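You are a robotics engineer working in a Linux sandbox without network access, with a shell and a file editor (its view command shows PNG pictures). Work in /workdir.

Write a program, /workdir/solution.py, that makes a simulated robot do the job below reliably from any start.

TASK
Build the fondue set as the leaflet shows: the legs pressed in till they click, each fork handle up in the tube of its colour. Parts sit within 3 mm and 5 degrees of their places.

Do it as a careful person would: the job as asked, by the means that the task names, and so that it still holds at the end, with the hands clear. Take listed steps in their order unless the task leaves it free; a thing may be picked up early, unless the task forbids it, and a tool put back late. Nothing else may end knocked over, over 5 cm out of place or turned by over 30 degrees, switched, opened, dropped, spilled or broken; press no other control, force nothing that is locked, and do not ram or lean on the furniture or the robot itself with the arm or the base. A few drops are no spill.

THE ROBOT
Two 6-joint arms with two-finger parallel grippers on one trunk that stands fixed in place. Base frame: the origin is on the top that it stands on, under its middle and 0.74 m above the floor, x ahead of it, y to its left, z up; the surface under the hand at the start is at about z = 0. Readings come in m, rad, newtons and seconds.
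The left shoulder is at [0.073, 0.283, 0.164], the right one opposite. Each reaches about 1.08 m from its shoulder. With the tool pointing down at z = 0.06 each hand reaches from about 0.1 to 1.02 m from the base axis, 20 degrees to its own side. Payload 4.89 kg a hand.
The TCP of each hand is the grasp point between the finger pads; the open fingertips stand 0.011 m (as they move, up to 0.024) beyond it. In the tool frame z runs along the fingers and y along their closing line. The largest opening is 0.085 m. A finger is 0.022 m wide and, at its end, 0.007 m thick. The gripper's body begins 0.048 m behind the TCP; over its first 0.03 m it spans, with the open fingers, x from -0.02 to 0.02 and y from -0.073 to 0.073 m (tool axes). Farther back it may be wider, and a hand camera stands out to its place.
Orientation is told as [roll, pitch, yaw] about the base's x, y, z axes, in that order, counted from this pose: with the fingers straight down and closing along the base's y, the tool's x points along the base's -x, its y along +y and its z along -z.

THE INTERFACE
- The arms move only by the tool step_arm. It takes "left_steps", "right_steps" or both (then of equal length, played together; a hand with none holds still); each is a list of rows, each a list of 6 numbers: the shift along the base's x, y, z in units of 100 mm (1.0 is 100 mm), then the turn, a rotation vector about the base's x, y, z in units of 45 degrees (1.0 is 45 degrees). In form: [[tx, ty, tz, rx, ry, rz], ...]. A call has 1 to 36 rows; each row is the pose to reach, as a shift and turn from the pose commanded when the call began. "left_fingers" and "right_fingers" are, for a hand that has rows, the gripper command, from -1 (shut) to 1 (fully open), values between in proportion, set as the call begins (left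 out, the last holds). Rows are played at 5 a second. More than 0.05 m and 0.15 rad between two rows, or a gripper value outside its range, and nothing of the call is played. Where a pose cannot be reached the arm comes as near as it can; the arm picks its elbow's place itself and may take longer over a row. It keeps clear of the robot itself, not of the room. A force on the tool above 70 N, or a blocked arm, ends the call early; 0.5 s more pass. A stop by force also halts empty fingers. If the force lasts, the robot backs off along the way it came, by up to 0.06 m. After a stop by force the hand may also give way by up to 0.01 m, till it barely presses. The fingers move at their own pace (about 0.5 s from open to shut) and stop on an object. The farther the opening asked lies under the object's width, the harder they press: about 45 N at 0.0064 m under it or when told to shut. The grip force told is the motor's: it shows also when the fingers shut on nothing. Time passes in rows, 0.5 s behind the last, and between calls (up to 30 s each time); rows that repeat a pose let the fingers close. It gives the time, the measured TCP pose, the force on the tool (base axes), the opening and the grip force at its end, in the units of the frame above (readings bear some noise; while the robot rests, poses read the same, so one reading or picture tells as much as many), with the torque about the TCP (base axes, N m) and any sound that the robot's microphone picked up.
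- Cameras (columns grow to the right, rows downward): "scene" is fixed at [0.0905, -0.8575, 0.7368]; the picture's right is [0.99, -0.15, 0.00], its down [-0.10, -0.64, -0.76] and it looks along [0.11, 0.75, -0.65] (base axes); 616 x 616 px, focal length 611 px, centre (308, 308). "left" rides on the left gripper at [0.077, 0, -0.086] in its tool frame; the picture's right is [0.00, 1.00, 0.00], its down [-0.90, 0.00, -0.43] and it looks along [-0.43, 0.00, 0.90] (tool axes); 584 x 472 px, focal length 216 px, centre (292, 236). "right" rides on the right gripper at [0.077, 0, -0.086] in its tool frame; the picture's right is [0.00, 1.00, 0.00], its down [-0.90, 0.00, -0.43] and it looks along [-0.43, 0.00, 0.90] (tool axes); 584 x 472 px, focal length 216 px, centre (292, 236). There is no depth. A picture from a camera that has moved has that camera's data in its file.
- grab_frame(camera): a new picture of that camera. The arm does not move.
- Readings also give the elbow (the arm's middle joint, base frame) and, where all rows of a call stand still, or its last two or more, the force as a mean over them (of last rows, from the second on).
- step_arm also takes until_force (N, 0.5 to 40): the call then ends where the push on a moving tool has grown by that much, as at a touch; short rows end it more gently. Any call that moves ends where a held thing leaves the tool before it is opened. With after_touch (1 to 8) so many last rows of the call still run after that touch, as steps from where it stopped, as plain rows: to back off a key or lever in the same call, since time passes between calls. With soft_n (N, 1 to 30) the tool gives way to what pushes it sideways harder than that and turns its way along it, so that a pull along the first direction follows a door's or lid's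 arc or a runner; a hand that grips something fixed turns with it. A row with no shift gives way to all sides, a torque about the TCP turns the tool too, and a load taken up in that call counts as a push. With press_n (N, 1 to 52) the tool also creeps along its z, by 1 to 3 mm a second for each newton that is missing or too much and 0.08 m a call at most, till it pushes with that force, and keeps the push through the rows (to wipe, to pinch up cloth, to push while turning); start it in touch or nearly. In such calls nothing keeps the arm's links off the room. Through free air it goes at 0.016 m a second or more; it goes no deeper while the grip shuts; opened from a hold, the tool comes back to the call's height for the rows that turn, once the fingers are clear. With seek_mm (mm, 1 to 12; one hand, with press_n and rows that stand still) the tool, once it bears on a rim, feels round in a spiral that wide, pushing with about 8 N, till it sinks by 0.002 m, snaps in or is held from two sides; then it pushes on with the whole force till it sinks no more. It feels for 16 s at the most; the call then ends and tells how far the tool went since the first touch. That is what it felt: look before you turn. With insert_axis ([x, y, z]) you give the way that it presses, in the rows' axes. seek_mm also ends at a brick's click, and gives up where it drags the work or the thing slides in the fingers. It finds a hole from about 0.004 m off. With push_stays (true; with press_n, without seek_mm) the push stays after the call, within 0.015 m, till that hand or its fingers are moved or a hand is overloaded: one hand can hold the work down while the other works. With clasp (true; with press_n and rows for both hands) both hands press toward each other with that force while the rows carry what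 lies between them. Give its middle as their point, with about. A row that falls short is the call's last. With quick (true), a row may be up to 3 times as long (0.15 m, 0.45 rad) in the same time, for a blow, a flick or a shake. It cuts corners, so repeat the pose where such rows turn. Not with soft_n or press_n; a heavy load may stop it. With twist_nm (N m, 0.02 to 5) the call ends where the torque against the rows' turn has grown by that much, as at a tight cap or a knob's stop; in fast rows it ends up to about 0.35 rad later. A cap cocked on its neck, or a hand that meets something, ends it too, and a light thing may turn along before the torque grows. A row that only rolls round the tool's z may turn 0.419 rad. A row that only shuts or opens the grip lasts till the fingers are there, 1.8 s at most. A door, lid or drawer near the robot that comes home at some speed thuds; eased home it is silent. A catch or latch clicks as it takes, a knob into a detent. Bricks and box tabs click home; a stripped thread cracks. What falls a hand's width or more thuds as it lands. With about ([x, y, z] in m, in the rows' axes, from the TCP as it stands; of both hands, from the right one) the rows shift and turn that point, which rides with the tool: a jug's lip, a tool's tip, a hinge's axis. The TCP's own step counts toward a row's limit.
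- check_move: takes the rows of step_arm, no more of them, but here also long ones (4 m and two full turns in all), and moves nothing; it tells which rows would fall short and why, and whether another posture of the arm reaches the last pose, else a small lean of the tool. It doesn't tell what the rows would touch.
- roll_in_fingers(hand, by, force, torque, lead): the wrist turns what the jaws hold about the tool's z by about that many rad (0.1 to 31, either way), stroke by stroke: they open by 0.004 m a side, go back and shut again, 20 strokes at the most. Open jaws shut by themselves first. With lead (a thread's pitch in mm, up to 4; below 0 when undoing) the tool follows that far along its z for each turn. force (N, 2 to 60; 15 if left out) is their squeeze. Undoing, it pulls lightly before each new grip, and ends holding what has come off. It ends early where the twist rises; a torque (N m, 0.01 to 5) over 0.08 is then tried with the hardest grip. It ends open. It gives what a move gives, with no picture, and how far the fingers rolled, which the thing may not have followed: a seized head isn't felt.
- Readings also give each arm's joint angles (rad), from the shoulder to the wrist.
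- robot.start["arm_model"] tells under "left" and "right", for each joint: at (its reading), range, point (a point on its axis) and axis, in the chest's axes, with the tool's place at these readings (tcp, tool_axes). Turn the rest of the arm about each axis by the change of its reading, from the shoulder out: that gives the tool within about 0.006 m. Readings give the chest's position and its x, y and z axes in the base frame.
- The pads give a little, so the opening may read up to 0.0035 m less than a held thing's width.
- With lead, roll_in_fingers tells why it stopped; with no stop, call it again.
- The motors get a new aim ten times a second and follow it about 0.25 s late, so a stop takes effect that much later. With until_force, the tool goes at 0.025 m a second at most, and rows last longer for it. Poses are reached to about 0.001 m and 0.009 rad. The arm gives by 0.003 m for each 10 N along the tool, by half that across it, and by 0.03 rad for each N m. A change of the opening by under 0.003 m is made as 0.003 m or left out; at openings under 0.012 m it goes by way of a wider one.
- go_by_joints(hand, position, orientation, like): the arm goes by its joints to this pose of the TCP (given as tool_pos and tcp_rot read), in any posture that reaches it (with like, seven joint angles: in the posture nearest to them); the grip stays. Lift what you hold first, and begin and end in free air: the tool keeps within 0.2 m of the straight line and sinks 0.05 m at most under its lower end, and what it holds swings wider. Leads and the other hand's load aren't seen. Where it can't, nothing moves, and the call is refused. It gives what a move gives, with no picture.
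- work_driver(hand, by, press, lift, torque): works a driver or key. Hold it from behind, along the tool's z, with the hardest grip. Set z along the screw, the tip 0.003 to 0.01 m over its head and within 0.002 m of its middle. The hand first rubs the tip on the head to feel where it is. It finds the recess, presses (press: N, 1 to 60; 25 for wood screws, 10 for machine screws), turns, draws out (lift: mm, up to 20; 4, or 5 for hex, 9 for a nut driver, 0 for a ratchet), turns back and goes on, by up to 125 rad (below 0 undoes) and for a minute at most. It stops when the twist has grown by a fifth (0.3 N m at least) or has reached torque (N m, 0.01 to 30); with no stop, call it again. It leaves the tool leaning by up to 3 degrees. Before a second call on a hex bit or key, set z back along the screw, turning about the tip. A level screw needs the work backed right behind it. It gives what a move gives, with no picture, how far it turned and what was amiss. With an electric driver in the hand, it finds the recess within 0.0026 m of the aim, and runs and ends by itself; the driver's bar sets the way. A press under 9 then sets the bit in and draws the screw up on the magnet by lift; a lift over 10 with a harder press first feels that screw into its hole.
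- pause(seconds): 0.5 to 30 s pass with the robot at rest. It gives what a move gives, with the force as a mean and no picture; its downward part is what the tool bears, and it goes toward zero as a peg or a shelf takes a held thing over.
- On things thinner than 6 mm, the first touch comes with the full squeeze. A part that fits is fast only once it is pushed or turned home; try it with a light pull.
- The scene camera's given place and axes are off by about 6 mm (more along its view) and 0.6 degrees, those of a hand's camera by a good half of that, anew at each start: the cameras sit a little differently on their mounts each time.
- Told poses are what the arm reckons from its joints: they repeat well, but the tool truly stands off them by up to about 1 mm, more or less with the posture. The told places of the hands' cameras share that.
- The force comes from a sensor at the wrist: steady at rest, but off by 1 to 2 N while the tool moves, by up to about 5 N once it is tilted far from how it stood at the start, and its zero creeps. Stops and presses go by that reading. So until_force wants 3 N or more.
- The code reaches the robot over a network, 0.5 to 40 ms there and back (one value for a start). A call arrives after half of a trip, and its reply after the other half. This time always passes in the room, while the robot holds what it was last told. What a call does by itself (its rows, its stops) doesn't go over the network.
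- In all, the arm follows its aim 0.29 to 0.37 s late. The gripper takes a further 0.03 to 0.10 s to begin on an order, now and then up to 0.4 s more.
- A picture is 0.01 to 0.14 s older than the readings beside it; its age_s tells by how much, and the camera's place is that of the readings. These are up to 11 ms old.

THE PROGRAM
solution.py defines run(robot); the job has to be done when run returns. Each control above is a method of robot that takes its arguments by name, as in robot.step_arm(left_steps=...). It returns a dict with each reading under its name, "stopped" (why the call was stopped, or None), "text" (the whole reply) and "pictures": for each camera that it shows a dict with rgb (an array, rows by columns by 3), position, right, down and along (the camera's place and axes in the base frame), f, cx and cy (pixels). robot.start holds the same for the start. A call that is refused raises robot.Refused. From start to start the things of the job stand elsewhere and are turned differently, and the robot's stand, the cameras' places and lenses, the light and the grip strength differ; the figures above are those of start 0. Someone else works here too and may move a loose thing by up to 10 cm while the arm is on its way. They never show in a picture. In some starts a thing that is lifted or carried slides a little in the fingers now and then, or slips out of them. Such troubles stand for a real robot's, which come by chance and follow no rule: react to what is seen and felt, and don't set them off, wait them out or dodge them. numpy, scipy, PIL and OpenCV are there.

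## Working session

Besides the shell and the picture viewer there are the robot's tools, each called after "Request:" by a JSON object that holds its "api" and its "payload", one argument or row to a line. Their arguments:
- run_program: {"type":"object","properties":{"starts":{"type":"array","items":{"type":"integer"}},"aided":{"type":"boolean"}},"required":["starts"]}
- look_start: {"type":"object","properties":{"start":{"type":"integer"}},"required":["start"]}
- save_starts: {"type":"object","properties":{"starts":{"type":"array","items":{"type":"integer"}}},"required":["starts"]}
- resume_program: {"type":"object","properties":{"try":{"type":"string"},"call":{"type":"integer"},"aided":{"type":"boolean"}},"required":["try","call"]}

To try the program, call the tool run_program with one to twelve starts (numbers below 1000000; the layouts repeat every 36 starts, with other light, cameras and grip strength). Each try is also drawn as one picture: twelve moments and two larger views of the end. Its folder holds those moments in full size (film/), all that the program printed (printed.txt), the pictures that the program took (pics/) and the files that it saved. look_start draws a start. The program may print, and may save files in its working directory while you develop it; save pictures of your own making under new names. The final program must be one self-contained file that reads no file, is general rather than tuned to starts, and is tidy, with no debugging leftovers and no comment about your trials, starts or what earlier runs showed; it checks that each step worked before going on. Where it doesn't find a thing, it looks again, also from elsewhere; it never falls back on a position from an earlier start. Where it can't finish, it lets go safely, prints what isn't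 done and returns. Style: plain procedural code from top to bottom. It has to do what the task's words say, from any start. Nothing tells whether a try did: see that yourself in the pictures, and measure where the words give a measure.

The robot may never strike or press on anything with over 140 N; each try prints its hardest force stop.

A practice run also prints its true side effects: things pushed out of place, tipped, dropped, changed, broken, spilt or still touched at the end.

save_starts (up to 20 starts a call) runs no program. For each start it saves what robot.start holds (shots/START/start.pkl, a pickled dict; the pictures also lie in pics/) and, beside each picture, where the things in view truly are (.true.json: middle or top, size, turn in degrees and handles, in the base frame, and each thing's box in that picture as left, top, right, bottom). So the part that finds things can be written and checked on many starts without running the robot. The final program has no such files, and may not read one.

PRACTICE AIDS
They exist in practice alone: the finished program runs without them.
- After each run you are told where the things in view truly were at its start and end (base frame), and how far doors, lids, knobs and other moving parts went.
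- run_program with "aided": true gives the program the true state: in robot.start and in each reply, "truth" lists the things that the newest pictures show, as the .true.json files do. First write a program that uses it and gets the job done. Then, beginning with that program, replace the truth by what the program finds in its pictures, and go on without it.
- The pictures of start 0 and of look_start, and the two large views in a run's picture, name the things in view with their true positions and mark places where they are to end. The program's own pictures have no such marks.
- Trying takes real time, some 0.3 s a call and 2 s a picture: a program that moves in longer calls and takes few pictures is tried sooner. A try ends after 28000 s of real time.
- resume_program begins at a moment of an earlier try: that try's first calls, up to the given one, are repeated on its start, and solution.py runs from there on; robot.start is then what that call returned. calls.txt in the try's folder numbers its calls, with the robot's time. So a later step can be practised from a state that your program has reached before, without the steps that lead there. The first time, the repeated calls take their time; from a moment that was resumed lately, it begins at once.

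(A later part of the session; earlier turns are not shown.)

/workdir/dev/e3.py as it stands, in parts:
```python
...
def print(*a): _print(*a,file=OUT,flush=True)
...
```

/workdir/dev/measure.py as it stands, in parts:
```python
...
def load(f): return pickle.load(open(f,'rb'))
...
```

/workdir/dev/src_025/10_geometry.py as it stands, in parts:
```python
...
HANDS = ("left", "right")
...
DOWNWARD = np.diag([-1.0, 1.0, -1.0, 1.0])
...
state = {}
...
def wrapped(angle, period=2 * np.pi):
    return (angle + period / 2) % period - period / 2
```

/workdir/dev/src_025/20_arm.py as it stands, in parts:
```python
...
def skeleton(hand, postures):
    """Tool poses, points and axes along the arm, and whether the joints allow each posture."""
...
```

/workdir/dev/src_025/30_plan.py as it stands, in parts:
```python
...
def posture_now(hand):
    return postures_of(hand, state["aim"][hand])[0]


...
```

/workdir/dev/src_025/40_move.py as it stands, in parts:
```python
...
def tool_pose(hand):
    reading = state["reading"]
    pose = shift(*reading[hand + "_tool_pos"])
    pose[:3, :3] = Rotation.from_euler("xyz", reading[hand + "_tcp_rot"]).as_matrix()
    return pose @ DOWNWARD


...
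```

View /workdir/runs/026_start110/film.png

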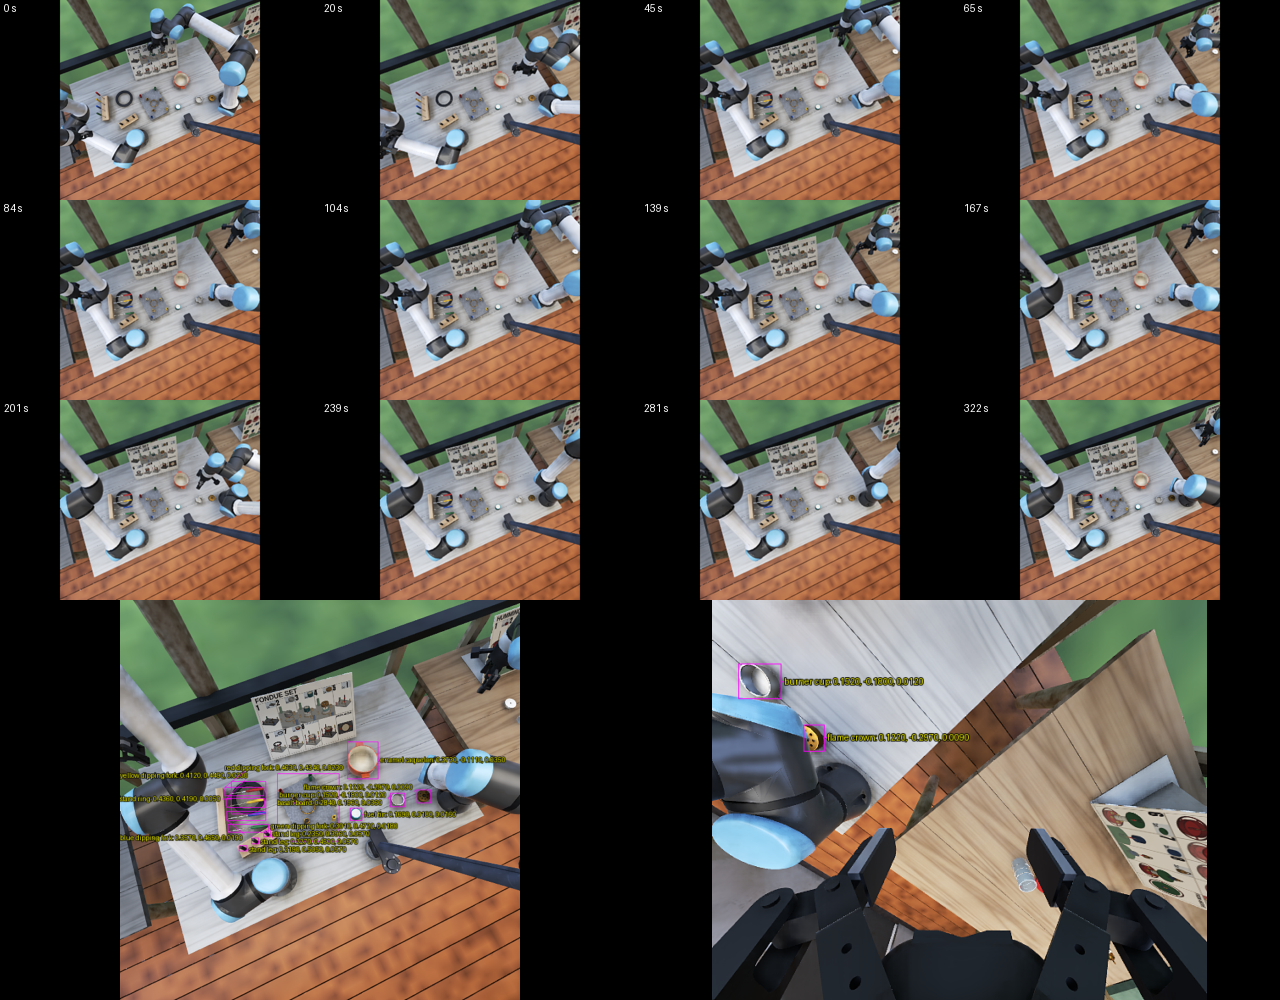

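```bash
cd /workdir && sed -n 1,32p runs/026_start110/notes.txt | cut -c1-330; ls runs/026_start110 | head -20; sed -n 1,14p runs/026_start110/calls.txt | cut -c1-260
```

```text
>>> survey [[pot ring tin crown cup red fork green fork blue fork yellow fork first leg second leg third leg]]
   #1 draw_back:1326 l t=1.4 p=[0.157, 0.734, 0.3595] F=[0.1, -0.2, -0.3] g=0.0853 {left_fingers:1} 
   #2 draw_back:1326 r t=4.2 p=[0.2493, -0.1519, 0.3601] F=[0.1, 0.8, -0.6] g=0.0853 {right_fingers:1} 
   #3 look_round:1280 l t=5.8 p=[0.1571, 0.7338, 0.3605] F=[0.6, -0.3, 0.4] g=0.0853 {left_fingers:1} 
   #5 look_round:1280 l t=8.7 p=[0.1556, 0.7349, 0.3602] F=[0.5, 0.1, 0.0] g=0.0853 {left_fingers:1} ['left hand out of reach, approached as far as the arm can: row 10 (row 10: joint 6 at its end (1 is at the shoulder); short by 0.002 m and 0.157 rad)']
   #6 look_round:1280 r t=12.0 p=[0.2496, -0.1518, 0.36] F=[0.2, -0.1, -1.0] g=0.0853 {right_fingers:1} 
   #8 look_round:1280 r t=16.2 p=[0.2495, -0.1516, 0.3599] F=[-0.3, 0.0, -0.1] g=0.0853 {right_fingers:1} 
   #10 look_round:1280 r t=20.4 p=[0.2501, -0.1516, 0.3598] F=[0.9, 0.5, -0.3] g=0.0853 {right_fingers:1} 
  find board [0.5014 <280.4 197.2 0.0 y-175.5 l0.0>]
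  find pot [0.6678 <371.0 -111.8 0.0 y-16.7 l0.0>]
  find ring [0.5947 <432.0 421.0 0.0 y20.2 l0.0>]
  find tin [0.6093 <170.8 23.3 0.0 y0.0 l0.0>]
  find crown [0.6873 <117.1 -298.9 0.0 y0.0 l0.0>]
  find cup [0.5859 <150.3 -180.0 0.0 y0.0 l0.0>]
  find red fork [0.3179 <444.0 600.0 8.0 y0.0 l0.0>]
  find green fork [0.5215 <328.0 616.0 8.0 y0.0 l0.0>]
  find blue fork [0.598 <380.0 604.0 8.0 y0.0 l0.0>]
  find yellow fork [0.5555 <436.0 592.0 8.0 y0.0 l0.0>]
  find first leg [0.6983 <216.0 508.0 8.0 y0.0 l0.0>]
  find second leg [0.6185 <224.0 456.0 8.0 y0.0 l0.0>]
  find third leg [0.6019 <392.0 108.0 8.0 y0.0 l0.0>]
  find_things [[v0 v1 v2 v3]] -> [red fork second leg third leg]  (6.7s)
   #12 look_round:1280 l t=30.6 p=[0.4057, 0.618, 0.3598] F=[-0.3, 0.2, -0.1] g=0.0853 {left_fingers:1} ['left hand out of reach, approached as far as the arm can: row 13 (row 13: joint 1 at its end (1 is at the shoulder); short by 0.019 m and 0.07 rad)']
   #13 look_round:1280 l t=31.5 p=[0.4072, 0.6175, 0.36] F=[-0.2, 0.1, -0.1] g=0.0853 {left_fingers:1} ['left hand out of reach, approached as far as the arm can: row 1 (row 1: joint 1 at its end (1 is at the shoulder); short by 0.037 m and 0.07 rad)']
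   #14 look_round:1280 l t=32.4 p=[0.408, 0.617, 0.3597] F=[-0.2, 0.0, -0.1] g=0.0853 {left_fingers:1} ['left hand out of reach, approached as far as the arm can: row 1 (row 1: joint 1 at its end (1 is at the shoulder); short by 0.008 m and 0.052 rad)']
   #15 look_round:1280 r t=35.1 p=[0.5102, -0.2867, 0.3305] F=[-0.6, 0.3, 0.1] g=0.0853 {right_fingers:1} 
   #17 look_round:1280 r t=39.4 p=[0.5102, -0.2865, 0.3301] F=[0.3, 0.2, 0.0] g=0.0853 {right_fingers:1} 
   #19 look_round:1280 r t=43.6 p=[0.5103, -0.2857, 0.3299] F=[0.1, 0.4, -0.1] g=0.0853 {right_fingers:1} 
  find board [0.5787 <280.4 197.2 0.0 y-175.5 l0.0>]
  find pot [0.7039 <371.0 -111.8 0.0 y-16.7 l0.0>]
  find ring [0.7643 <432.0 421.0 0.0 y20.2 l0.0>]
  find tin [0.5968 <170.8 23.3 0.0 y0.0 l0.0>]
calls.txt
film
film.png
log.pkl
notes.txt
pics
printed.txt
solution.py
v000.png
v001.png
v002.png
v003.png
v004.png
v005.png
v006.png
v007.png
v008.png
v009.png
v010.png
v011.png
1 1.4 s step_arm
2 4.2 s step_arm
3 5.8 s step_arm
4 5.8 s grab_frame
5 8.7 s step_arm
6 12.0 s step_arm
7 12.0 s grab_frame
8 16.2 s step_arm
9 16.2 s grab_frame
10 20.4 s step_arm
11 20.4 s grab_frame
12 30.6 s step_arm
13 31.5 s step_arm
14 32.4 s step_arm
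```

```bash
cd /workdir && cat > /tmp/a.py <<'E'
import pickle,numpy as np
np.set_printoptions(precision=3,suppress=True,linewidth=200)
L=pickle.load(open('/workdir/runs/026_start110/log.pkl','rb'))
print(L[0].keys())
for e in L[:10]: print(e['file'],e['hand'],e['q']['left'],e['tool'][:3,3])
import glob
for f in sorted(glob.glob('/workdir/shots/*/start.pkl'),key=lambda f:int(f.split('/')[-2])):
    s=pickle.load(open(f,'rb')); print(f.split('/')[-2],np.array(s['left_joint angles']),np.array(s['left_tool_pos']),'|',np.array(s['right_joint angles']),np.array(s['right_tool_pos']))
E
python3 /tmp/a.py; sed -n 1,60p dev/debug.py | cut -c1-220
```

```text
dict_keys(['file', 'tag', 'hand', 'pic', 'tool', 'gap', 'truth', 'call', 'q', 'base', 'mount', 'where', 'aboard', 'held', 'fallen'])
v000.png left [-1.691  0.3    0.36  -0.     1.571 -1.999] [0.157 0.734 0.36 ]
v001.png right [-1.699  0.301  0.36   0.003  1.566 -0.921] [ 0.25  -0.152  0.36 ]
v002.png right [-1.699  0.301  0.36   0.003  1.566 -0.921] [ 0.249 -0.152  0.36 ]
v003.png right [-1.699  0.301  0.36   0.003  1.566 -0.921] [ 0.25  -0.152  0.36 ]
v004.png right [-0.86   0.378  0.36   0.008  1.566 -1.432] [ 0.51  -0.287  0.331]
v005.png right [-0.86   0.378  0.36   0.008  1.566 -1.432] [ 0.51  -0.286  0.33 ]
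v006.png right [-0.86   0.378  0.36   0.008  1.566 -1.432] [ 0.51  -0.286  0.33 ]
v007.png right [-0.862  0.379  0.36   0.014  1.555 -1.434] [ 0.215 -0.151  0.28 ]
v008.png right [-0.862  0.379  0.36   0.014  1.555 -1.434] [ 0.215 -0.151  0.28 ]
v009.png right [-0.862  0.379  0.36   0.014  1.555 -1.434] [ 0.215 -0.151  0.28 ]
0 [-0.094 -0.731  0.     1.859  1.127  1.574 -0.096] [0.242 0.303 0.406] | [0.698 0.113 0.    1.482 1.593 1.571 0.7  ] [0.387 0.03  0.335]
1 [ 0.457 -0.182  0.     1.621  1.44   1.571  0.457] [0.37  0.118 0.391] | [0.25  0.333 0.    1.37  1.705 1.571 0.25 ] [ 0.635 -0.135  0.272]
2 [-0.848 -0.251  0.     1.883  1.632  1.571 -0.85 ] [0.415 0.621 0.31 ] | [0.698 0.113 0.    1.504 1.618 1.571 0.698] [0.387 0.03  0.326]
3 [-0.223 -0.353  0.     1.963  1.611  1.571 -0.222] [0.426 0.365 0.305] | [0.38  0.227 0.    1.304 1.531 1.571 0.38 ] [ 0.556 -0.078  0.352]
4 [-0.075 -0.761  0.     1.991  1.236  1.571 -0.077] [0.247 0.3   0.361] | [0.539 0.414 0.    1.155 1.569 1.573 0.541] [0.56  0.035 0.311]
5 [-0.586  0.017  0.     1.489  1.506  1.571 -0.588] [0.549 0.585 0.372] | [0.681 0.091 0.    1.473 1.562 1.571 0.681] [0.388 0.017 0.348]
6 [-0.456 -0.077  0.     1.58   1.504  1.574 -0.457] [0.53  0.502 0.373] | [0.717 0.138 0.    1.361 1.499 1.571 0.717] [0.386 0.042 0.371]
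7 [-0.297 -0.012  0.     1.494  1.482  1.571 -0.295] [0.563 0.433 0.382] | [0.44  0.295 0.    1.304 1.6   1.571 0.44 ] [ 0.56  -0.037  0.318]
8 [0.251 0.709 0.    0.792 1.501 1.571 0.25 ] [0.771 0.1   0.273] | [0.007 0.255 0.    1.473 1.728 1.571 0.005] [ 0.654 -0.282  0.272]
9 [-0.154  0.141  0.     1.463  1.604  1.571 -0.152] [0.625 0.372 0.33 ] | [-0.026  0.18   0.     1.386  1.567  1.573 -0.031] [ 0.632 -0.301  0.342]
10 [0.007 0.244 0.    1.395 1.641 1.573 0.007] [0.653 0.283 0.308] | [0.681 0.339 0.    1.271 1.609 1.571 0.682] [0.468 0.083 0.308]
11 [-0.387 -0.093  0.     1.653  1.564  1.571 -0.386] [0.53  0.467 0.349] | [0.522 0.157 0.    1.285 1.438 1.571 0.52 ] [ 0.474 -0.027  0.392]
12 [-0.688 -0.342  0.     1.791  1.449  1.571 -0.686] [0.413 0.536 0.37 ] | [0.689 0.351 0.    1.152 1.504 1.571 0.689] [0.467 0.089 0.348]
13 [-0.23  -0.216  0.     1.681  1.466  1.571 -0.23 ] [0.479 0.381 0.379] | [0.499 0.133 0.    1.285 1.417 1.571 0.499] [ 0.473 -0.042  0.403]
14 [-0.597 -0.611  0.     2.051  1.443  1.571 -0.595] [0.338 0.447 0.322] | [0.744 0.18  0.    1.248 1.426 1.569 0.744] [0.383 0.061 0.397]
15 [ 0.148 -0.01   0.     1.422  1.412  1.571  0.148] [0.518 0.216 0.408] | [0.007 0.255 0.    1.475 1.73  1.571 0.007] [ 0.653 -0.282  0.272]
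16 [-0.091 -0.234  0.     1.648  1.414  1.571 -0.091] [0.46  0.322 0.397] | [0.007 0.255 0.    1.473 1.728 1.571 0.007] [ 0.653 -0.282  0.272]
17 [-0.354  0.127  0.     1.527  1.653  1.571 -0.354] [0.617 0.483 0.311] | [0.461 0.321 0.    1.169 1.492 1.571 0.461] [ 0.56  -0.022  0.356]
18 [-0.127  0.033  0.     1.648  1.681  1.571 -0.129] [0.577 0.352 0.304] | [0.29  0.126 0.    1.417 1.541 1.571 0.29 ] [ 0.544 -0.136  0.354]
19 [-0.333 -0.422  0.     1.808  1.386  1.571 -0.333] [0.398 0.395 0.382] | [0.592 0.241 0.    1.187 1.428 1.571 0.592] [0.474 0.02  0.391]

# ======== development wrapper (not part of the final program)
import pickle, time as _time, sys as _sys, traceback as _tb
_CAP=int(globals().get("CAP",900)); _CPU=_CAP*.6; _LOG=[]; _OUT=open('notes.txt','w')
def dbg(*a): print(*a,file=_OUT,flush=True)
def _caller(skip=('look','play','_play','straight','follow','set_fingers','take_trip','travel','<genexpr>','<listcomp>','w','step_arm','grab_frame','_caller')):
    f=_sys._getframe(1)
    while f and f.f_code.co_name in skip: f=f.f_back
    return f"{f.f_code.co_name}:{f.f_lineno}"
def _fmt(x):
    if isinstance(x,np.ndarray) and x.shape==(4,4):
        return '<%.1f %.1f %.1f y%.1f l%.1f>'%(*x[:3,3]*1000,np.degrees(yaw_of(x)),np.degrees(lean_of(x)))
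    if isinstance(x,np.ndarray): return str(np.round(x,3).tolist()) if x.size<8 else 'arr'
    if isinstance(x,dict): return 'v%s'%x['id'] if 'id' in x else '{'+', '.join(f'{k}:{_fmt(v)}' for k,v in x.items())+'}'
    if isinstance(x,(list,tuple)): return '['+' '.join(_fmt(v) for v in x[:12])+']'
    if isinstance(x,(float,np.floating)): return '%.4g'%x
    return str(x)
class _Proxy:
    def __init__(s,r): s.r=r; s.start=r.start; s.Refused=r.Refused; s.n=0
    def __getattr__(s,k): return getattr(s.r,k)
    def step_arm(s,**k):
        if s.n>_CAP or _time.process_time()>_CPU: raise RuntimeError('cap')
        try: r=s.r.step_arm(**k)
        except s.Refused as e: dbg('REFUSED',_caller(),e); raise
        s.n+=1; h='left' if 'left_steps' in k else 'right'
        extra=[l[:60] if 'as much as was asked' in l else l for l in r['text'].split('\n') if not l.startswith(('time','left_','right_','chest','left joints','right joints'))]
        o={a:b for a,b in k.items() if 'steps' not in a and a!='insert_axis'}
        dbg(f"   #{s.n} {_caller()} {h[0]} t={r['time']} p={r[h+'_tool_pos']} F={r[h+'_contact_force']} g={r[h+'_finger_gap']}",_fmt(o) if o else '',extra or '')
        return r
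    def grab_frame(s,camera):
        r=s.r.grab_frame(camera=camera); s.n+=1; p=dict(r['pictures'][camera]); f=f"v{len(_LOG):03d}.png"
        cv2.imwrite(f,p.pop('rgb')[:,:,::-1])
        _LOG.append(dict(file=f,tag=_caller()+' '+str(state.get('doing','')),hand=camera,pic=p,tool=tool_pose(camera),gap=gap_of(camera),truth=r.get('truth',[]),call=s.n,
                         q={h:posture_now(h) for h in HANDS},base=state['base'],mount=dict(state['mount']),where=dict(state['where']),aboard=dict(state['aboard']),held=state.get('held'),fallen=set(state['fallen'])))
        pickle.dump(_LOG,open('log.pkl','wb'))
        return r
_look=look
def look(hand):
    v=_look(hand); v['id']=len(_LOG)-1; return v
def _truth_near(P,name):
    k=kind_of(name); word={'pot':'caquelon'}.get(k,k)
    C=next((c for c in ([t for t in e['truth'] if t['name'].endswith(word) and (k!='fork' or t['name'].split()[0]==name.split()[0])] for e in _LOG[:-7:-1]) if c),[])
    if not C: return ''
    c=apply(P,[0,0,SIZE[k][1]/2 if k in SIZE else .0357]); t=min(C,key=lambda t:np.linalg.norm(t['centre']-c))
    e=(c-t['centre'])*1000; per={'ring':120,'pot':180,'board':360}.get(k)
    return 'ERR %.1f %.1f %.1f'%tuple(e)+(' yaw %.1f'%wrapped(np.degrees(yaw_of(P))-t['yaw'],per) if per else '')+f" tilt {t['tilt']}"
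def _trace(name):
    f=globals().get(name)
    if f is None: return
    def w(*a,**k):
        if name in _OPEN: dbg('>>>',name,_fmt(a))
        if name in ('install',): state['doing']=a[0]
        t0=_time.process_time(); r=f(*a,**k); dt=_time.process_time()-t0
        P=[x for x in (r if isinstance(r,tuple) else (r,)) if isinstance(x,np.ndarray) and x.shape==(4,4)]
        N=[x for x in a if isinstance(x,str) and x not in HANDS]
        dbg('<<<' if name in _OPEN else ' ',name,'' if name in _OPEN else _fmt(a),'->',_fmt(r),_truth_near(P[0],N[0]) if P and N and name in _ERR else '','(%.1fs)'%dt if dt>1 else '')
        return r
    globals()[name]=w
_OPEN=('install','survey','calibrate')
_ERR=()
```

Request:
{"api": "save_starts", "payload": {
  "starts": [110]
}}

```text
shots/110: start.pkl, pics/000_scene.true.json, pics/000_right.true.json, pics/000_left.true.json
```

```bash
cd /workdir && cat > /tmp/a.py <<'E'
import pickle,numpy as np
np.set_printoptions(precision=3,suppress=True,linewidth=200)
for n in (2,110):
    s=pickle.load(open(f'/workdir/shots/{n}/start.pkl','rb'))
    print(n,{k:v for k,v in s.items() if k.startswith('left')})
    print({k:np.array(v).round(3).tolist() for k,v in s['arm_model']['left'].items()})
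E
python3 /tmp/a.py; cd runs/026_start110/film; ls; python3 -c "
import cv2,glob,numpy as np
F=sorted(glob.glob('*.png'))[:3]; cv2.imwrite('/tmp/f.jpg',np.hstack([cv2.imread(f) for f in F]))"
```

```text
2 {'left_tool_pos': [0.4155, 0.6209, 0.3096], 'left_tcp_rot': [0.0, 0.0, -0.002], 'left_contact_force': [0.0, 0.0, 0.0], 'left_moment': [0.0, 0.0, 0.0], 'left_finger_gap': 0.0851, 'left_finger_force': 0.0, 'left_joint angles': [-0.848, -0.251, 0.0, 1.883, 1.632, 1.571, -0.85], 'left_elbow': [-0.0041, 0.3359, 0.5759]}
00_0s.png
01_20s.png
02_45s.png
03_65s.png
04_84s.png
05_104s.png
06_139s.png
07_167s.png
08_201s.png
09_239s.png
10_281s.png
11_322s.pngTraceback (most recent call last):
  File "/tmp/a.py", line 6, in <module>
    print({k:np.array(v).round(3).tolist() for k,v in s['arm_model']['left'].items()})
             ~~~~~~~~~~~~~~~~~^^^
numpy._core._exceptions._UFuncOutputCastingError: Cannot cast ufunc 'multiply' output from dtype('float64') to dtype('bool') with casting rule 'same_kind'
```

View /tmp/f.jpg

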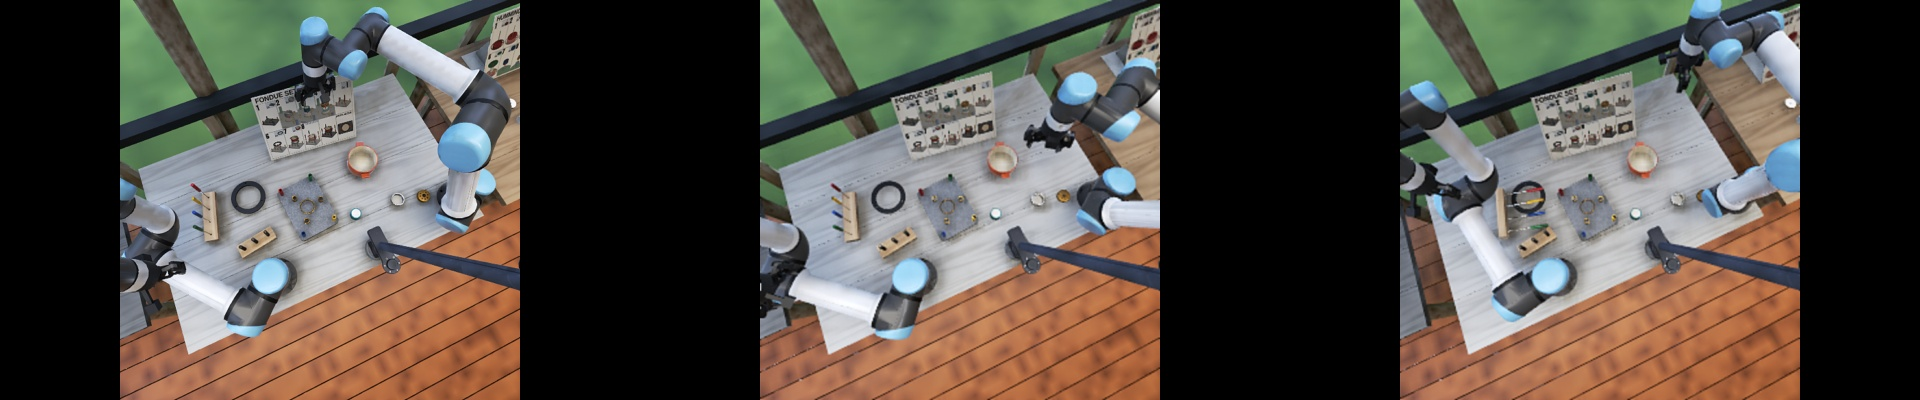

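```bash
cd /workdir && cat > /tmp/a.py <<'E'
import pickle,numpy as np
np.set_printoptions(precision=3,suppress=True,linewidth=200)
for n in (110,):
    s=pickle.load(open(f'/workdir/shots/{n}/start.pkl','rb'))
    print(n,{k:v for k,v in s.items() if k.startswith(('left','right'))})
    for h in ('left','right'):
      for k,v in s['arm_model'][h].items(): print(h,k,v)
E
python3 /tmp/a.py; for d in runs/02[2-6]_start*; do echo -n "${d#runs/}: "; grep -m1 "#1 " $d/notes.txt | sed 's/F=.*//; s/.*t=//' | tr '\n' ' '; grep -c "out of reach" $d/notes.txt; done | paste - - - 
```

```text
110 {'left_tool_pos': [0.1634, 0.6767, 0.3471], 'left_tcp_rot': [0.0, 0.0, 0.0], 'left_contact_force': [0.0, 0.0, 0.0], 'left_moment': [0.0, 0.0, 0.0], 'left_finger_gap': 0.0853, 'left_finger_force': 0.0, 'left_joint angles': [2.459, -1.473, 0.0, 1.681, 0.208, 1.571, 2.459], 'left_elbow': [0.3841, 0.692, 0.2061], 'right_tool_pos': [0.5604, 0.0311, 0.3287], 'right_tcp_rot': [-0.002, -0.002, -0.001], 'right_contact_force': [0.0, 0.0, 0.0], 'right_moment': [0.0, 0.0, 0.0], 'right_finger_gap': 0.0853, 'right_finger_force': 0.0, 'right_joint angles': [0.534, 0.408, 0.0, 1.121, 1.529, 1.573, 0.534], 'right_elbow': [0.201, -0.3281, 0.554]}
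left at [2.45847, -1.47288, 0.0, 1.68005, 0.207, 1.57062, 2.45865]
left range [[-2.96706, 2.96706], [-1.65806, 1.95477], [0.0, 0.0], [0.03491, 2.86234], [-1.15192, 4.76475], [-2.96706, 2.96706], [-3.05433, 3.05433]]
left point [[0.06, 0.42, 0.0], [-0.0271, 0.527, 0.0], [-0.0271, 0.527, 0.0], [0.3837, 0.6924, 0.0416], [0.3211, 0.6415, 0.4252], [0.241, 0.74, 0.4252], [0.1634, 0.6769, 0.3252]]
left axis [[0.0, 0.0, -1.0], [0.6312, -0.7756, 0.0], [0.0, 0.0, 0.0], [0.6312, -0.7756, 0.0], [-0.6312, 0.7756, 0.0], [-0.7756, -0.6312, -0.0001], [0.0, -0.0002, 1.0]]
left slides [False, False, False, False, False, False, False]
left tcp [0.1634, 0.6769, 0.1831]
left tool_axes [[-1.0, -0.0001, 0.0], [-0.0001, 1.0, 0.0002], [0.0, 0.0002, -1.0]]
right at [0.53407, 0.40771, 0.0, 1.12102, 1.52943, 1.57237, 0.53442]
right range [[-2.96706, 2.96706], [-1.65806, 1.95477], [0.0, 0.0], [0.03491, 2.86234], [-1.15192, 4.76475], [-2.96706, 2.96706], [-3.05433, 3.05433]]
right point [[0.06, -0.42, 0.0], [-0.0102, -0.3012, 0.0], [-0.0102, -0.3012, 0.0], [0.2015, -0.3282, 0.3902], [0.5386, -0.1288, 0.4067], [0.4739, -0.0195, 0.4067], [0.5602, 0.0313, 0.3068]]
right axis [[0.0, 0.0, 1.0], [-0.509, 0.8607, 0.0], [0.0, 0.0, 0.0], [-0.509, 0.8607, 0.0], [0.509, -0.8607, 0.0], [-0.8607, -0.509, -0.0008], [0.0015, -0.0009, -1.0]]
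right slides [False, False, False, False, False, False, False]
right tcp [0.5604, 0.0312, 0.1648]
right tool_axes [[-1.0, 0.0003, -0.0015], [0.0003, 1.0, -0.0009], [0.0015, -0.0009, -1.0]]
022_start48: 1.1 p=[0.3736, 0.5173, 0.3603]  0	022_start49: 1.9 p=[0.3859, 0.3829, 0.3598]  0	022_start50: 1.3 p=[0.3835, 0.4763, 0.3598]  0
022_start51: 1.9 p=[0.3676, 0.3056, 0.3596]  0	022_start52: 1.9 p=[0.3886, 0.4215, 0.3601]  0	022_start53: 2.1 p=[0.3853, 0.3707, 0.3595]  0
023_start54: 2.0 p=[0.3704, 0.3128, 0.3596]  0	023_start55: 1.1 p=[0.3881, 0.4014, 0.3598]  0	023_start72: 1.3 p=[0.3859, 0.3761, 0.3603]  0
023_start73: 1.7 p=[0.2699, 0.1677, 0.3598]  0	023_start74: 1.3 p=[0.3878, 0.4409, 0.3597]  1	023_start75: 2.1 p=[0.3773, 0.3359, 0.3596]  2
023_start78: 1.3 p=[0.3841, 0.4749, 0.3596]  0	023_start79: 1.9 p=[0.3883, 0.4168, 0.3599]  0	023_start80: 3.8 p=[0.3179, 0.2163, 0.3595]  0
023_start81: 2.1 p=[0.3717, 0.3173, 0.3596]  0	023_start82: 1.6 p=[0.3656, 0.2983, 0.3593]  0	023_start83: 2.2 p=[0.3885, 0.4123, 0.3598]  0
024_start44: 3.0 p=[0.3171, 0.2159, 0.3604]  0	024_start47: 1.3 p=[0.388, 0.4004, 0.3606]  3	024_start48: 1.1 p=[0.3737, 0.5174, 0.3598]  0
024_start53: 2.1 p=[0.3851, 0.3706, 0.3595]  0	025_start42: 1.9 p=[0.3887, 0.425, 0.3602]  0	025_start51: 1.9 p=[0.3676, 0.3056, 0.3596]  0
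025_start55: 1.1 p=[0.3881, 0.4014, 0.3598]  0	026_start109: 1.3 p=[0.2926, 0.1882, 0.3599]  0	026_start110: 1.4 p=[0.157, 0.734, 0.3595]  85
026_start114: 1.4 p=[0.3856, 0.4617, 0.3594]  0	026_start115: 1.9 p=[0.383, 0.36, 0.36]  0	026_start84: 1.3 p=[0.3783, 0.5016, 0.3601]  0
026_start85: 1.7 p=[0.385, 0.3754, 0.3602]  1	026_start86: 1.7 p=[0.3854, 0.4647, 0.3596]  0	026_start87: 2.1 p=[0.3681, 0.3049, 0.3599]  0
026_start88: 2.3 p=[0.3881, 0.431, 0.3598]  0	026_start89: 2.1 p=[0.3885, 0.4096, 0.3602]  0	026_start90: 2.5 p=[0.3839, 0.3649, 0.3599]  0
026_start91: 1.1 p=[0.3877, 0.3911, 0.3602]  0		
```

Request:
{"api": "save_starts", "payload": {
  "starts": [146,182,218,254,290,326,362,398,156,192,228,264,158,194,230,266,144,180,148,184]
}}

```text
shots/146: start.pkl, pics/000_scene.true.json, pics/000_right.true.json, pics/000_left.true.json
shots/182: start.pkl, pics/000_scene.true.json, pics/000_right.true.json, pics/000_left.true.json
shots/218: start.pkl, pics/000_scene.true.json, pics/000_right.true.json, pics/000_left.true.json
shots/254: start.pkl, pics/000_scene.true.json, pics/000_right.true.json, pics/000_left.true.json
shots/290: start.pkl, pics/000_scene.true.json, pics/000_right.true.json, pics/000_left.true.json
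shots/326: start.pkl, pics/000_scene.true.json, pics/000_right.true.json, pics/000_left.true.json
shots/362: start.pkl, pics/000_scene.true.json, pics/000_right.true.json, pics/000_left.true.json
shots/398: start.pkl, pics/000_scene.true.json, pics/000_right.true.json, pics/000_left.true.json
shots/156: start.pkl, pics/000_scene.true.json, pics/000_right.true.json, pics/000_left.true.json
shots/192: start.pkl, pics/000_scene.true.json, pics/000_right.true.json, pics/000_left.true.json
shots/228: start.pkl, pics/000_scene.true.json, pics/000_right.true.json, pics/000_left.true.json
shots/264: start.pkl, pics/000_scene.true.json, pics/000_right.true.json, pics/000_left.true.json
shots/158: start.pkl, pics/000_scene.true.json, pics/000_right.true.json, pics/000_left.true.json
shots/194: start.pkl, pics/000_scene.true.json, pics/000_right.true.json, pics/000_left.true.json
shots/230: start.pkl, pics/000_scene.true.json, pics/000_right.true.json, pics/000_left.true.json
shots/266: start.pkl, pics/000_scene.true.json, pics/000_right.true.json, pics/000_left.true.json
shots/144: start.pkl, pics/000_scene.true.json, pics/000_right.true.json, pics/000_left.true.json
shots/180: start.pkl, pics/000_scene.true.json, pics/000_right.true.json, pics/000_left.true.json
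shots/148: start.pkl, pics/000_scene.true.json, pics/000_right.true.json, pics/000_left.true.json
shots/184: start.pkl, pics/000_scene.true.json, pics/000_right.true.json, pics/000_left.true.json
```

Request:
{"api": "save_starts", "payload": {
  "starts": [145,147,149,150,151,152,153,154,155,157,159,160,161,162,163,181,183,185,186,187]
}}

```text
shots/145: start.pkl, pics/000_scene.true.json, pics/000_right.true.json, pics/000_left.true.json
shots/147: start.pkl, pics/000_scene.true.json, pics/000_right.true.json, pics/000_left.true.json
shots/149: start.pkl, pics/000_scene.true.json, pics/000_right.true.json, pics/000_left.true.json
shots/150: start.pkl, pics/000_scene.true.json, pics/000_right.true.json, pics/000_left.true.json
shots/151: start.pkl, pics/000_scene.true.json, pics/000_right.true.json, pics/000_left.true.json
shots/152: start.pkl, pics/000_scene.true.json, pics/000_right.true.json, pics/000_left.true.json
shots/153: start.pkl, pics/000_scene.true.json, pics/000_right.true.json, pics/000_left.true.json
shots/154: start.pkl, pics/000_scene.true.json, pics/000_right.true.json, pics/000_left.true.json
shots/155: start.pkl, pics/000_scene.true.json, pics/000_right.true.json, pics/000_left.true.json
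shots/157: start.pkl, pics/000_scene.true.json, pics/000_right.true.json, pics/000_left.true.json
shots/159: start.pkl, pics/000_scene.true.json, pics/000_right.true.json, pics/000_left.true.json
shots/160: start.pkl, pics/000_scene.true.json, pics/000_right.true.json, pics/000_left.true.json
shots/161: start.pkl, pics/000_scene.true.json, pics/000_right.true.json, pics/000_left.true.json
shots/162: start.pkl, pics/000_scene.true.json, pics/000_right.true.json, pics/000_left.true.json
shots/163: start.pkl, pics/000_scene.true.json, pics/000_right.true.json, pics/000_left.true.json
shots/181: start.pkl, pics/000_scene.true.json, pics/000_right.true.json, pics/000_left.true.json
shots/183: start.pkl, pics/000_scene.true.json, pics/000_right.true.json, pics/000_left.true.json
shots/185: start.pkl, pics/000_scene.true.json, pics/000_right.true.json, pics/000_left.true.json
shots/186: start.pkl, pics/000_scene.true.json, pics/000_right.true.json, pics/000_left.true.json
shots/187: start.pkl, pics/000_scene.true.json, pics/000_right.true.json, pics/000_left.true.json
```

```bash
cd /workdir
cat > /tmp/j.py <<'E'
import pickle,numpy as np,glob,sys
np.set_printoptions(precision=2,suppress=True,linewidth=200)
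A={'left':[],'right':[]}
for f in sorted(glob.glob('/workdir/shots/*/start.pkl'),key=lambda f:int(f.split('/')[-2])):
    s=pickle.load(open(f,'rb')); n=int(f.split('/')[-2])
    for h in A:
        q=np.array(s[h+'_joint angles']); A[h].append([*q,*s[h+'_tool_pos'],*s[h+'_tcp_rot']])
        if abs(q[0])>.9 or abs(q[5]-1.571)>.05 or q[1]<-.8 or abs(q[0]-q[6])>.05: print(n,n%36,h,q,np.array(s[h+'_tool_pos']))
for h in A: print(h,len(A[h]),np.min(A[h],0),np.max(A[h],0))
E
python3 /tmp/j.py
```

```text
110 2 left [ 2.46 -1.47  0.    1.68  0.21  1.57  2.46] [0.16 0.68 0.35]
148 4 left [-0.11 -0.83  0.    2.15  1.33  1.57 -0.11] [0.24 0.3  0.3 ]
152 8 left [ 0.25  0.18  0.    1.15  4.47 -1.57 -2.89] [0.37 0.2  0.43]
254 2 left [ 2.46 -1.43  0.    1.63  0.2   1.57  2.46] [0.17 0.68 0.36]
left 61 [-0.89 -1.47  0.    0.79  0.2  -1.57 -2.89  0.16  0.1   0.27 -0.   -0.01 -0.  ] [2.46 0.71 0.   2.15 4.47 1.57 2.46 0.77 0.68 0.43 0.   0.   0.  ]
right 61 [-0.03 -0.05  0.    1.11  1.4   1.57 -0.03  0.38 -0.3   0.27 -0.   -0.   -0.01] [0.77 0.43 0.   1.56 1.73 1.57 0.77 0.65 0.09 0.41 0.   0.   0.01]
```

```bash
cd /workdir
cat dev/build.sh; cat > dev/e15.py <<'E'
def build():
    robot=state['robot']
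    for hand in HANDS:
        q=state['reading'][hand+'_joint angles']; print(hand,q)
        if abs(wrapped(posture_now(hand)[0]-q[0]))<.1 and q[5]>0: continue
        done=False
        for reach,height in ((.25,.45),(.3,.5),(.4,.5),(.2,.6)):
            pose=skeleton(hand,np.array([q[0],reach,height,0,np.pi/2,0.]))['poses'][0]
            try:
                r=robot.go_by_joints(hand=hand,position=pose[:3,3].tolist(),orientation=Rotation.from_matrix((pose@DOWNWARD)[:3,:3]).as_euler('xyz').tolist(),like=[q[0],-.5,0,1.8,1.3,np.pi/2,0])
                state['reading']=r; state['aim'][hand]=tool_pose(hand); print(reach,height,r['time'],r[hand+'_joint angles'],r['stopped'],[l for l in r['text'].split('\n') if not l.startswith(('time','left_','right_','chest'))]); break
            except robot.Refused as e: print('refused',reach,height,e)
def draw_back(): pass
E
sh dev/build.sh dev/e15.py
```

```text
#!/bin/sh
cd /workdir
if [ -z "$1" ]; then cat dev/src/*.py > solution.py
elif [ "$1" = debug ]; then cat dev/src/*.py dev/debug.py > solution.py
else cat dev/src/*.py "$1" dev/debug.py > solution.py; fi
python3 -m py_compile solution.py && wc -l solution.py
1808 solution.py
```

Request:
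{"api": "run_program", "payload": {
  "starts": [110,152],
  "aided": true
}}

```text
start 110: the program ran to its end; ended at 4 s after 1 calls; force stops 0; side effects: none; picture: runs/030_start110/film.png
truly, at the start (base frame, m): basalt board middle [0.284, 0.196, 0.036], turned -175.0 degrees; burner cup middle [0.152, -0.18, 0.012], turned -61.0 degrees; fuel tin middle [0.169, 0.018, 0.016], turned -135.0 degrees; flame crown middle [0.122, -0.297, 0.009], turned -148.0 degrees; stand ring middle [0.436, 0.419, 0.005], turned -100.0 degrees; enamel caquelon middle [0.373, -0.111, 0.035], turned -17.0 degrees; green dipping fork middle [0.334, 0.614, 0.101], turned -103.0 degrees; blue dipping fork middle [0.387, 0.601, 0.101], turned -103.0 degrees; yellow dipping fork middle [0.441, 0.588, 0.101], turned -103.0 degrees; red dipping fork middle [0.495, 0.576, 0.101], turned -103.0 degrees; stand leg middle [0.219, 0.505, 0.057], turned 98.0 degrees; stand leg middle [0.227, 0.45, 0.057], turned 98.0 degrees; stand leg middle [0.235, 0.396, 0.057], turned 98.0 degrees; leaflet middle [0.633, 0.04, 0.133], turned -96.0 degrees; leg rack middle [0.227, 0.45, 0.016], turned -82.0 degrees; fork rack middle [0.414, 0.595, 0.016], turned -13.0 degrees
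truly, at the end (base frame, m): basalt board middle [0.284, 0.196, 0.036], turned -175.0 degrees; burner cup middle [0.152, -0.18, 0.012], turned -61.0 degrees; fuel tin middle [0.169, 0.018, 0.016], turned -135.0 degrees; flame crown middle [0.122, -0.297, 0.009], turned -148.0 degrees; stand ring middle [0.436, 0.419, 0.005], turned -100.0 degrees; enamel caquelon middle [0.373, -0.111, 0.035], turned -17.0 degrees; green dipping fork middle [0.334, 0.614, 0.101], turned -103.0 degrees; blue dipping fork middle [0.387, 0.601, 0.101], turned -103.0 degrees; yellow dipping fork middle [0.441, 0.588, 0.101], turned -103.0 degrees; red dipping fork middle [0.495, 0.576, 0.101], turned -103.0 degrees; stand leg middle [0.219, 0.505, 0.057], turned 98.0 degrees; stand leg middle [0.227, 0.45, 0.057], turned 98.0 degrees; stand leg middle [0.235, 0.396, 0.057], turned 98.0 degrees; leaflet middle [0.633, 0.04, 0.133], turned -96.0 degrees
left [2.459, -1.473, 0.0, 1.681, 0.208, 1.571, 2.459]
0.25 0.45 3.7 [2.463, -0.513, 0.0, 1.67, 1.157, 1.574, 0.003] None []
right [0.534, 0.408, 0.0, 1.121, 1.529, 1.573, 0.534]
Not done, these parts are not in place: cup, tin, crown, first leg, second leg, third leg, ring, pot, red fork, green fork, blue fork, yellow fork

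start 152: the program ran to its end; ended at 6 s after 1 calls; force stops 0; side effects: none; picture: runs/030_start152/film.png
truly, at the start (base frame, m): basalt board middle [0.349, 0.103, 0.036], turned 180.0 degrees; burner cup middle [0.131, -0.031, 0.012], turned 106.0 degrees; fuel tin middle [0.315, -0.276, 0.016], turned -79.0 degrees; flame crown middle [0.056, -0.271, 0.009], turned -39.0 degrees; stand ring middle [0.342, 0.331, 0.005], turned -75.0 degrees; enamel caquelon middle [0.39, -0.108, 0.035], turned 156.0 degrees; green dipping fork middle [0.335, 0.485, 0.101], turned -82.0 degrees; blue dipping fork middle [0.39, 0.493, 0.101], turned -82.0 degrees; yellow dipping fork middle [0.444, 0.5, 0.101], turned -82.0 degrees; red dipping fork middle [0.499, 0.507, 0.101], turned -82.0 degrees; stand leg middle [0.118, 0.269, 0.057], turned 118.0 degrees; stand leg middle [0.142, 0.22, 0.057], turned 116.0 degrees; stand leg middle [0.166, 0.17, 0.057], turned 116.0 degrees; leaflet middle [0.644, 0.089, 0.133], turned -86.0 degrees
truly, at the end (base frame, m): basalt board middle [0.349, 0.103, 0.036], turned 180.0 degrees; burner cup middle [0.131, -0.031, 0.012], turned 106.0 degrees; fuel tin middle [0.315, -0.276, 0.016], turned -79.0 degrees; flame crown middle [0.056, -0.271, 0.009], turned -39.0 degrees; stand ring middle [0.342, 0.331, 0.005], turned -75.0 degrees; enamel caquelon middle [0.39, -0.108, 0.035], turned 156.0 degrees; green dipping fork middle [0.335, 0.485, 0.101], turned -82.0 degrees; blue dipping fork middle [0.39, 0.493, 0.101], turned -82.0 degrees; yellow dipping fork middle [0.444, 0.5, 0.101], turned -82.0 degrees; red dipping fork middle [0.499, 0.507, 0.101], turned -82.0 degrees; stand leg middle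 [0.122, 0.272, 0.057], turned 121.0 degrees; stand leg middle [0.145, 0.221, 0.057], turned 114.0 degrees; stand leg middle [0.167, 0.171, 0.057], turned 114.0 degrees; leaflet middle [0.644, 0.089, 0.133], turned -86.0 degrees
left [0.248, 0.183, 0.0, 1.147, 4.47, -1.569, -2.894]
0.25 0.45 6.4 [0.248, -0.517, 0.0, 1.672, 1.157, 1.569, -0.002] None []
right [0.007, 0.255, 0.0, 1.473, 1.728, 1.571, 0.007]
Not done, these parts are not in place: cup, tin, crown, first leg, second leg, third leg, ring, pot, red fork, green fork, blue fork, yellow fork
```

```bash
cd /workdir && python3 -c "
import cv2,glob,numpy as np
R=[]
for r in ('030_start152','030_start110'):
    F=sorted(glob.glob('runs/%s/film/*.png'%r)); print([f[-10:] for f in F]); I=[cv2.imread(f) for f in F]
    I=[i[:,120:520] for i in I]; I=[I[k] for k in np.linspace(0,len(I)-1,min(5,len(I))).round().astype(int)]
    while len(I)<5: I.append(I[0]*0)
    R.append(np.hstack(I))
cv2.imwrite('/tmp/f.jpg',np.vstack(R))"; grep -h -A2 "calls\|true" runs/030_start152/calls.txt | head; for n in 8 152; do python3 - <<E
import json
for t in json.load(open('/workdir/shots/$n/pics/000_scene.true.json')) if isinstance(json.load(open('/workdir/shots/$n/pics/000_scene.true.json')),list) else json.load(open('/workdir/shots/$n/pics/000_scene.true.json')).get('things',[]):
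    if 'leg' in t['name']: print($n,t['name'],t.get('centre'),t.get('yaw'),t.get('tilt'))
E
done
```

```text
['/00_0s.png', '/01_0s.png', '/02_0s.png', '/03_6s.png', '/04_6s.png', '/05_6s.png', '/06_6s.png', '/07_6s.png', '/08_6s.png', '/09_6s.png', '/10_6s.png', '/11_6s.png']
['/00_0s.png', '/01_0s.png', '/02_0s.png', '/03_0s.png', '/04_0s.png', '/05_0s.png', '/06_4s.png', '/07_4s.png', '/08_4s.png', '/09_4s.png', '/10_4s.png', '/11_4s.png']
8 stand leg [0.142, 0.22, 0.057] 116.0 0
8 stand leg [0.166, 0.17, 0.057] 116.0 0
152 stand leg [0.118, 0.269, 0.057] 118.0 0
152 stand leg [0.142, 0.22, 0.057] 116.0 0
152 stand leg [0.166, 0.17, 0.057] 116.0 0
```

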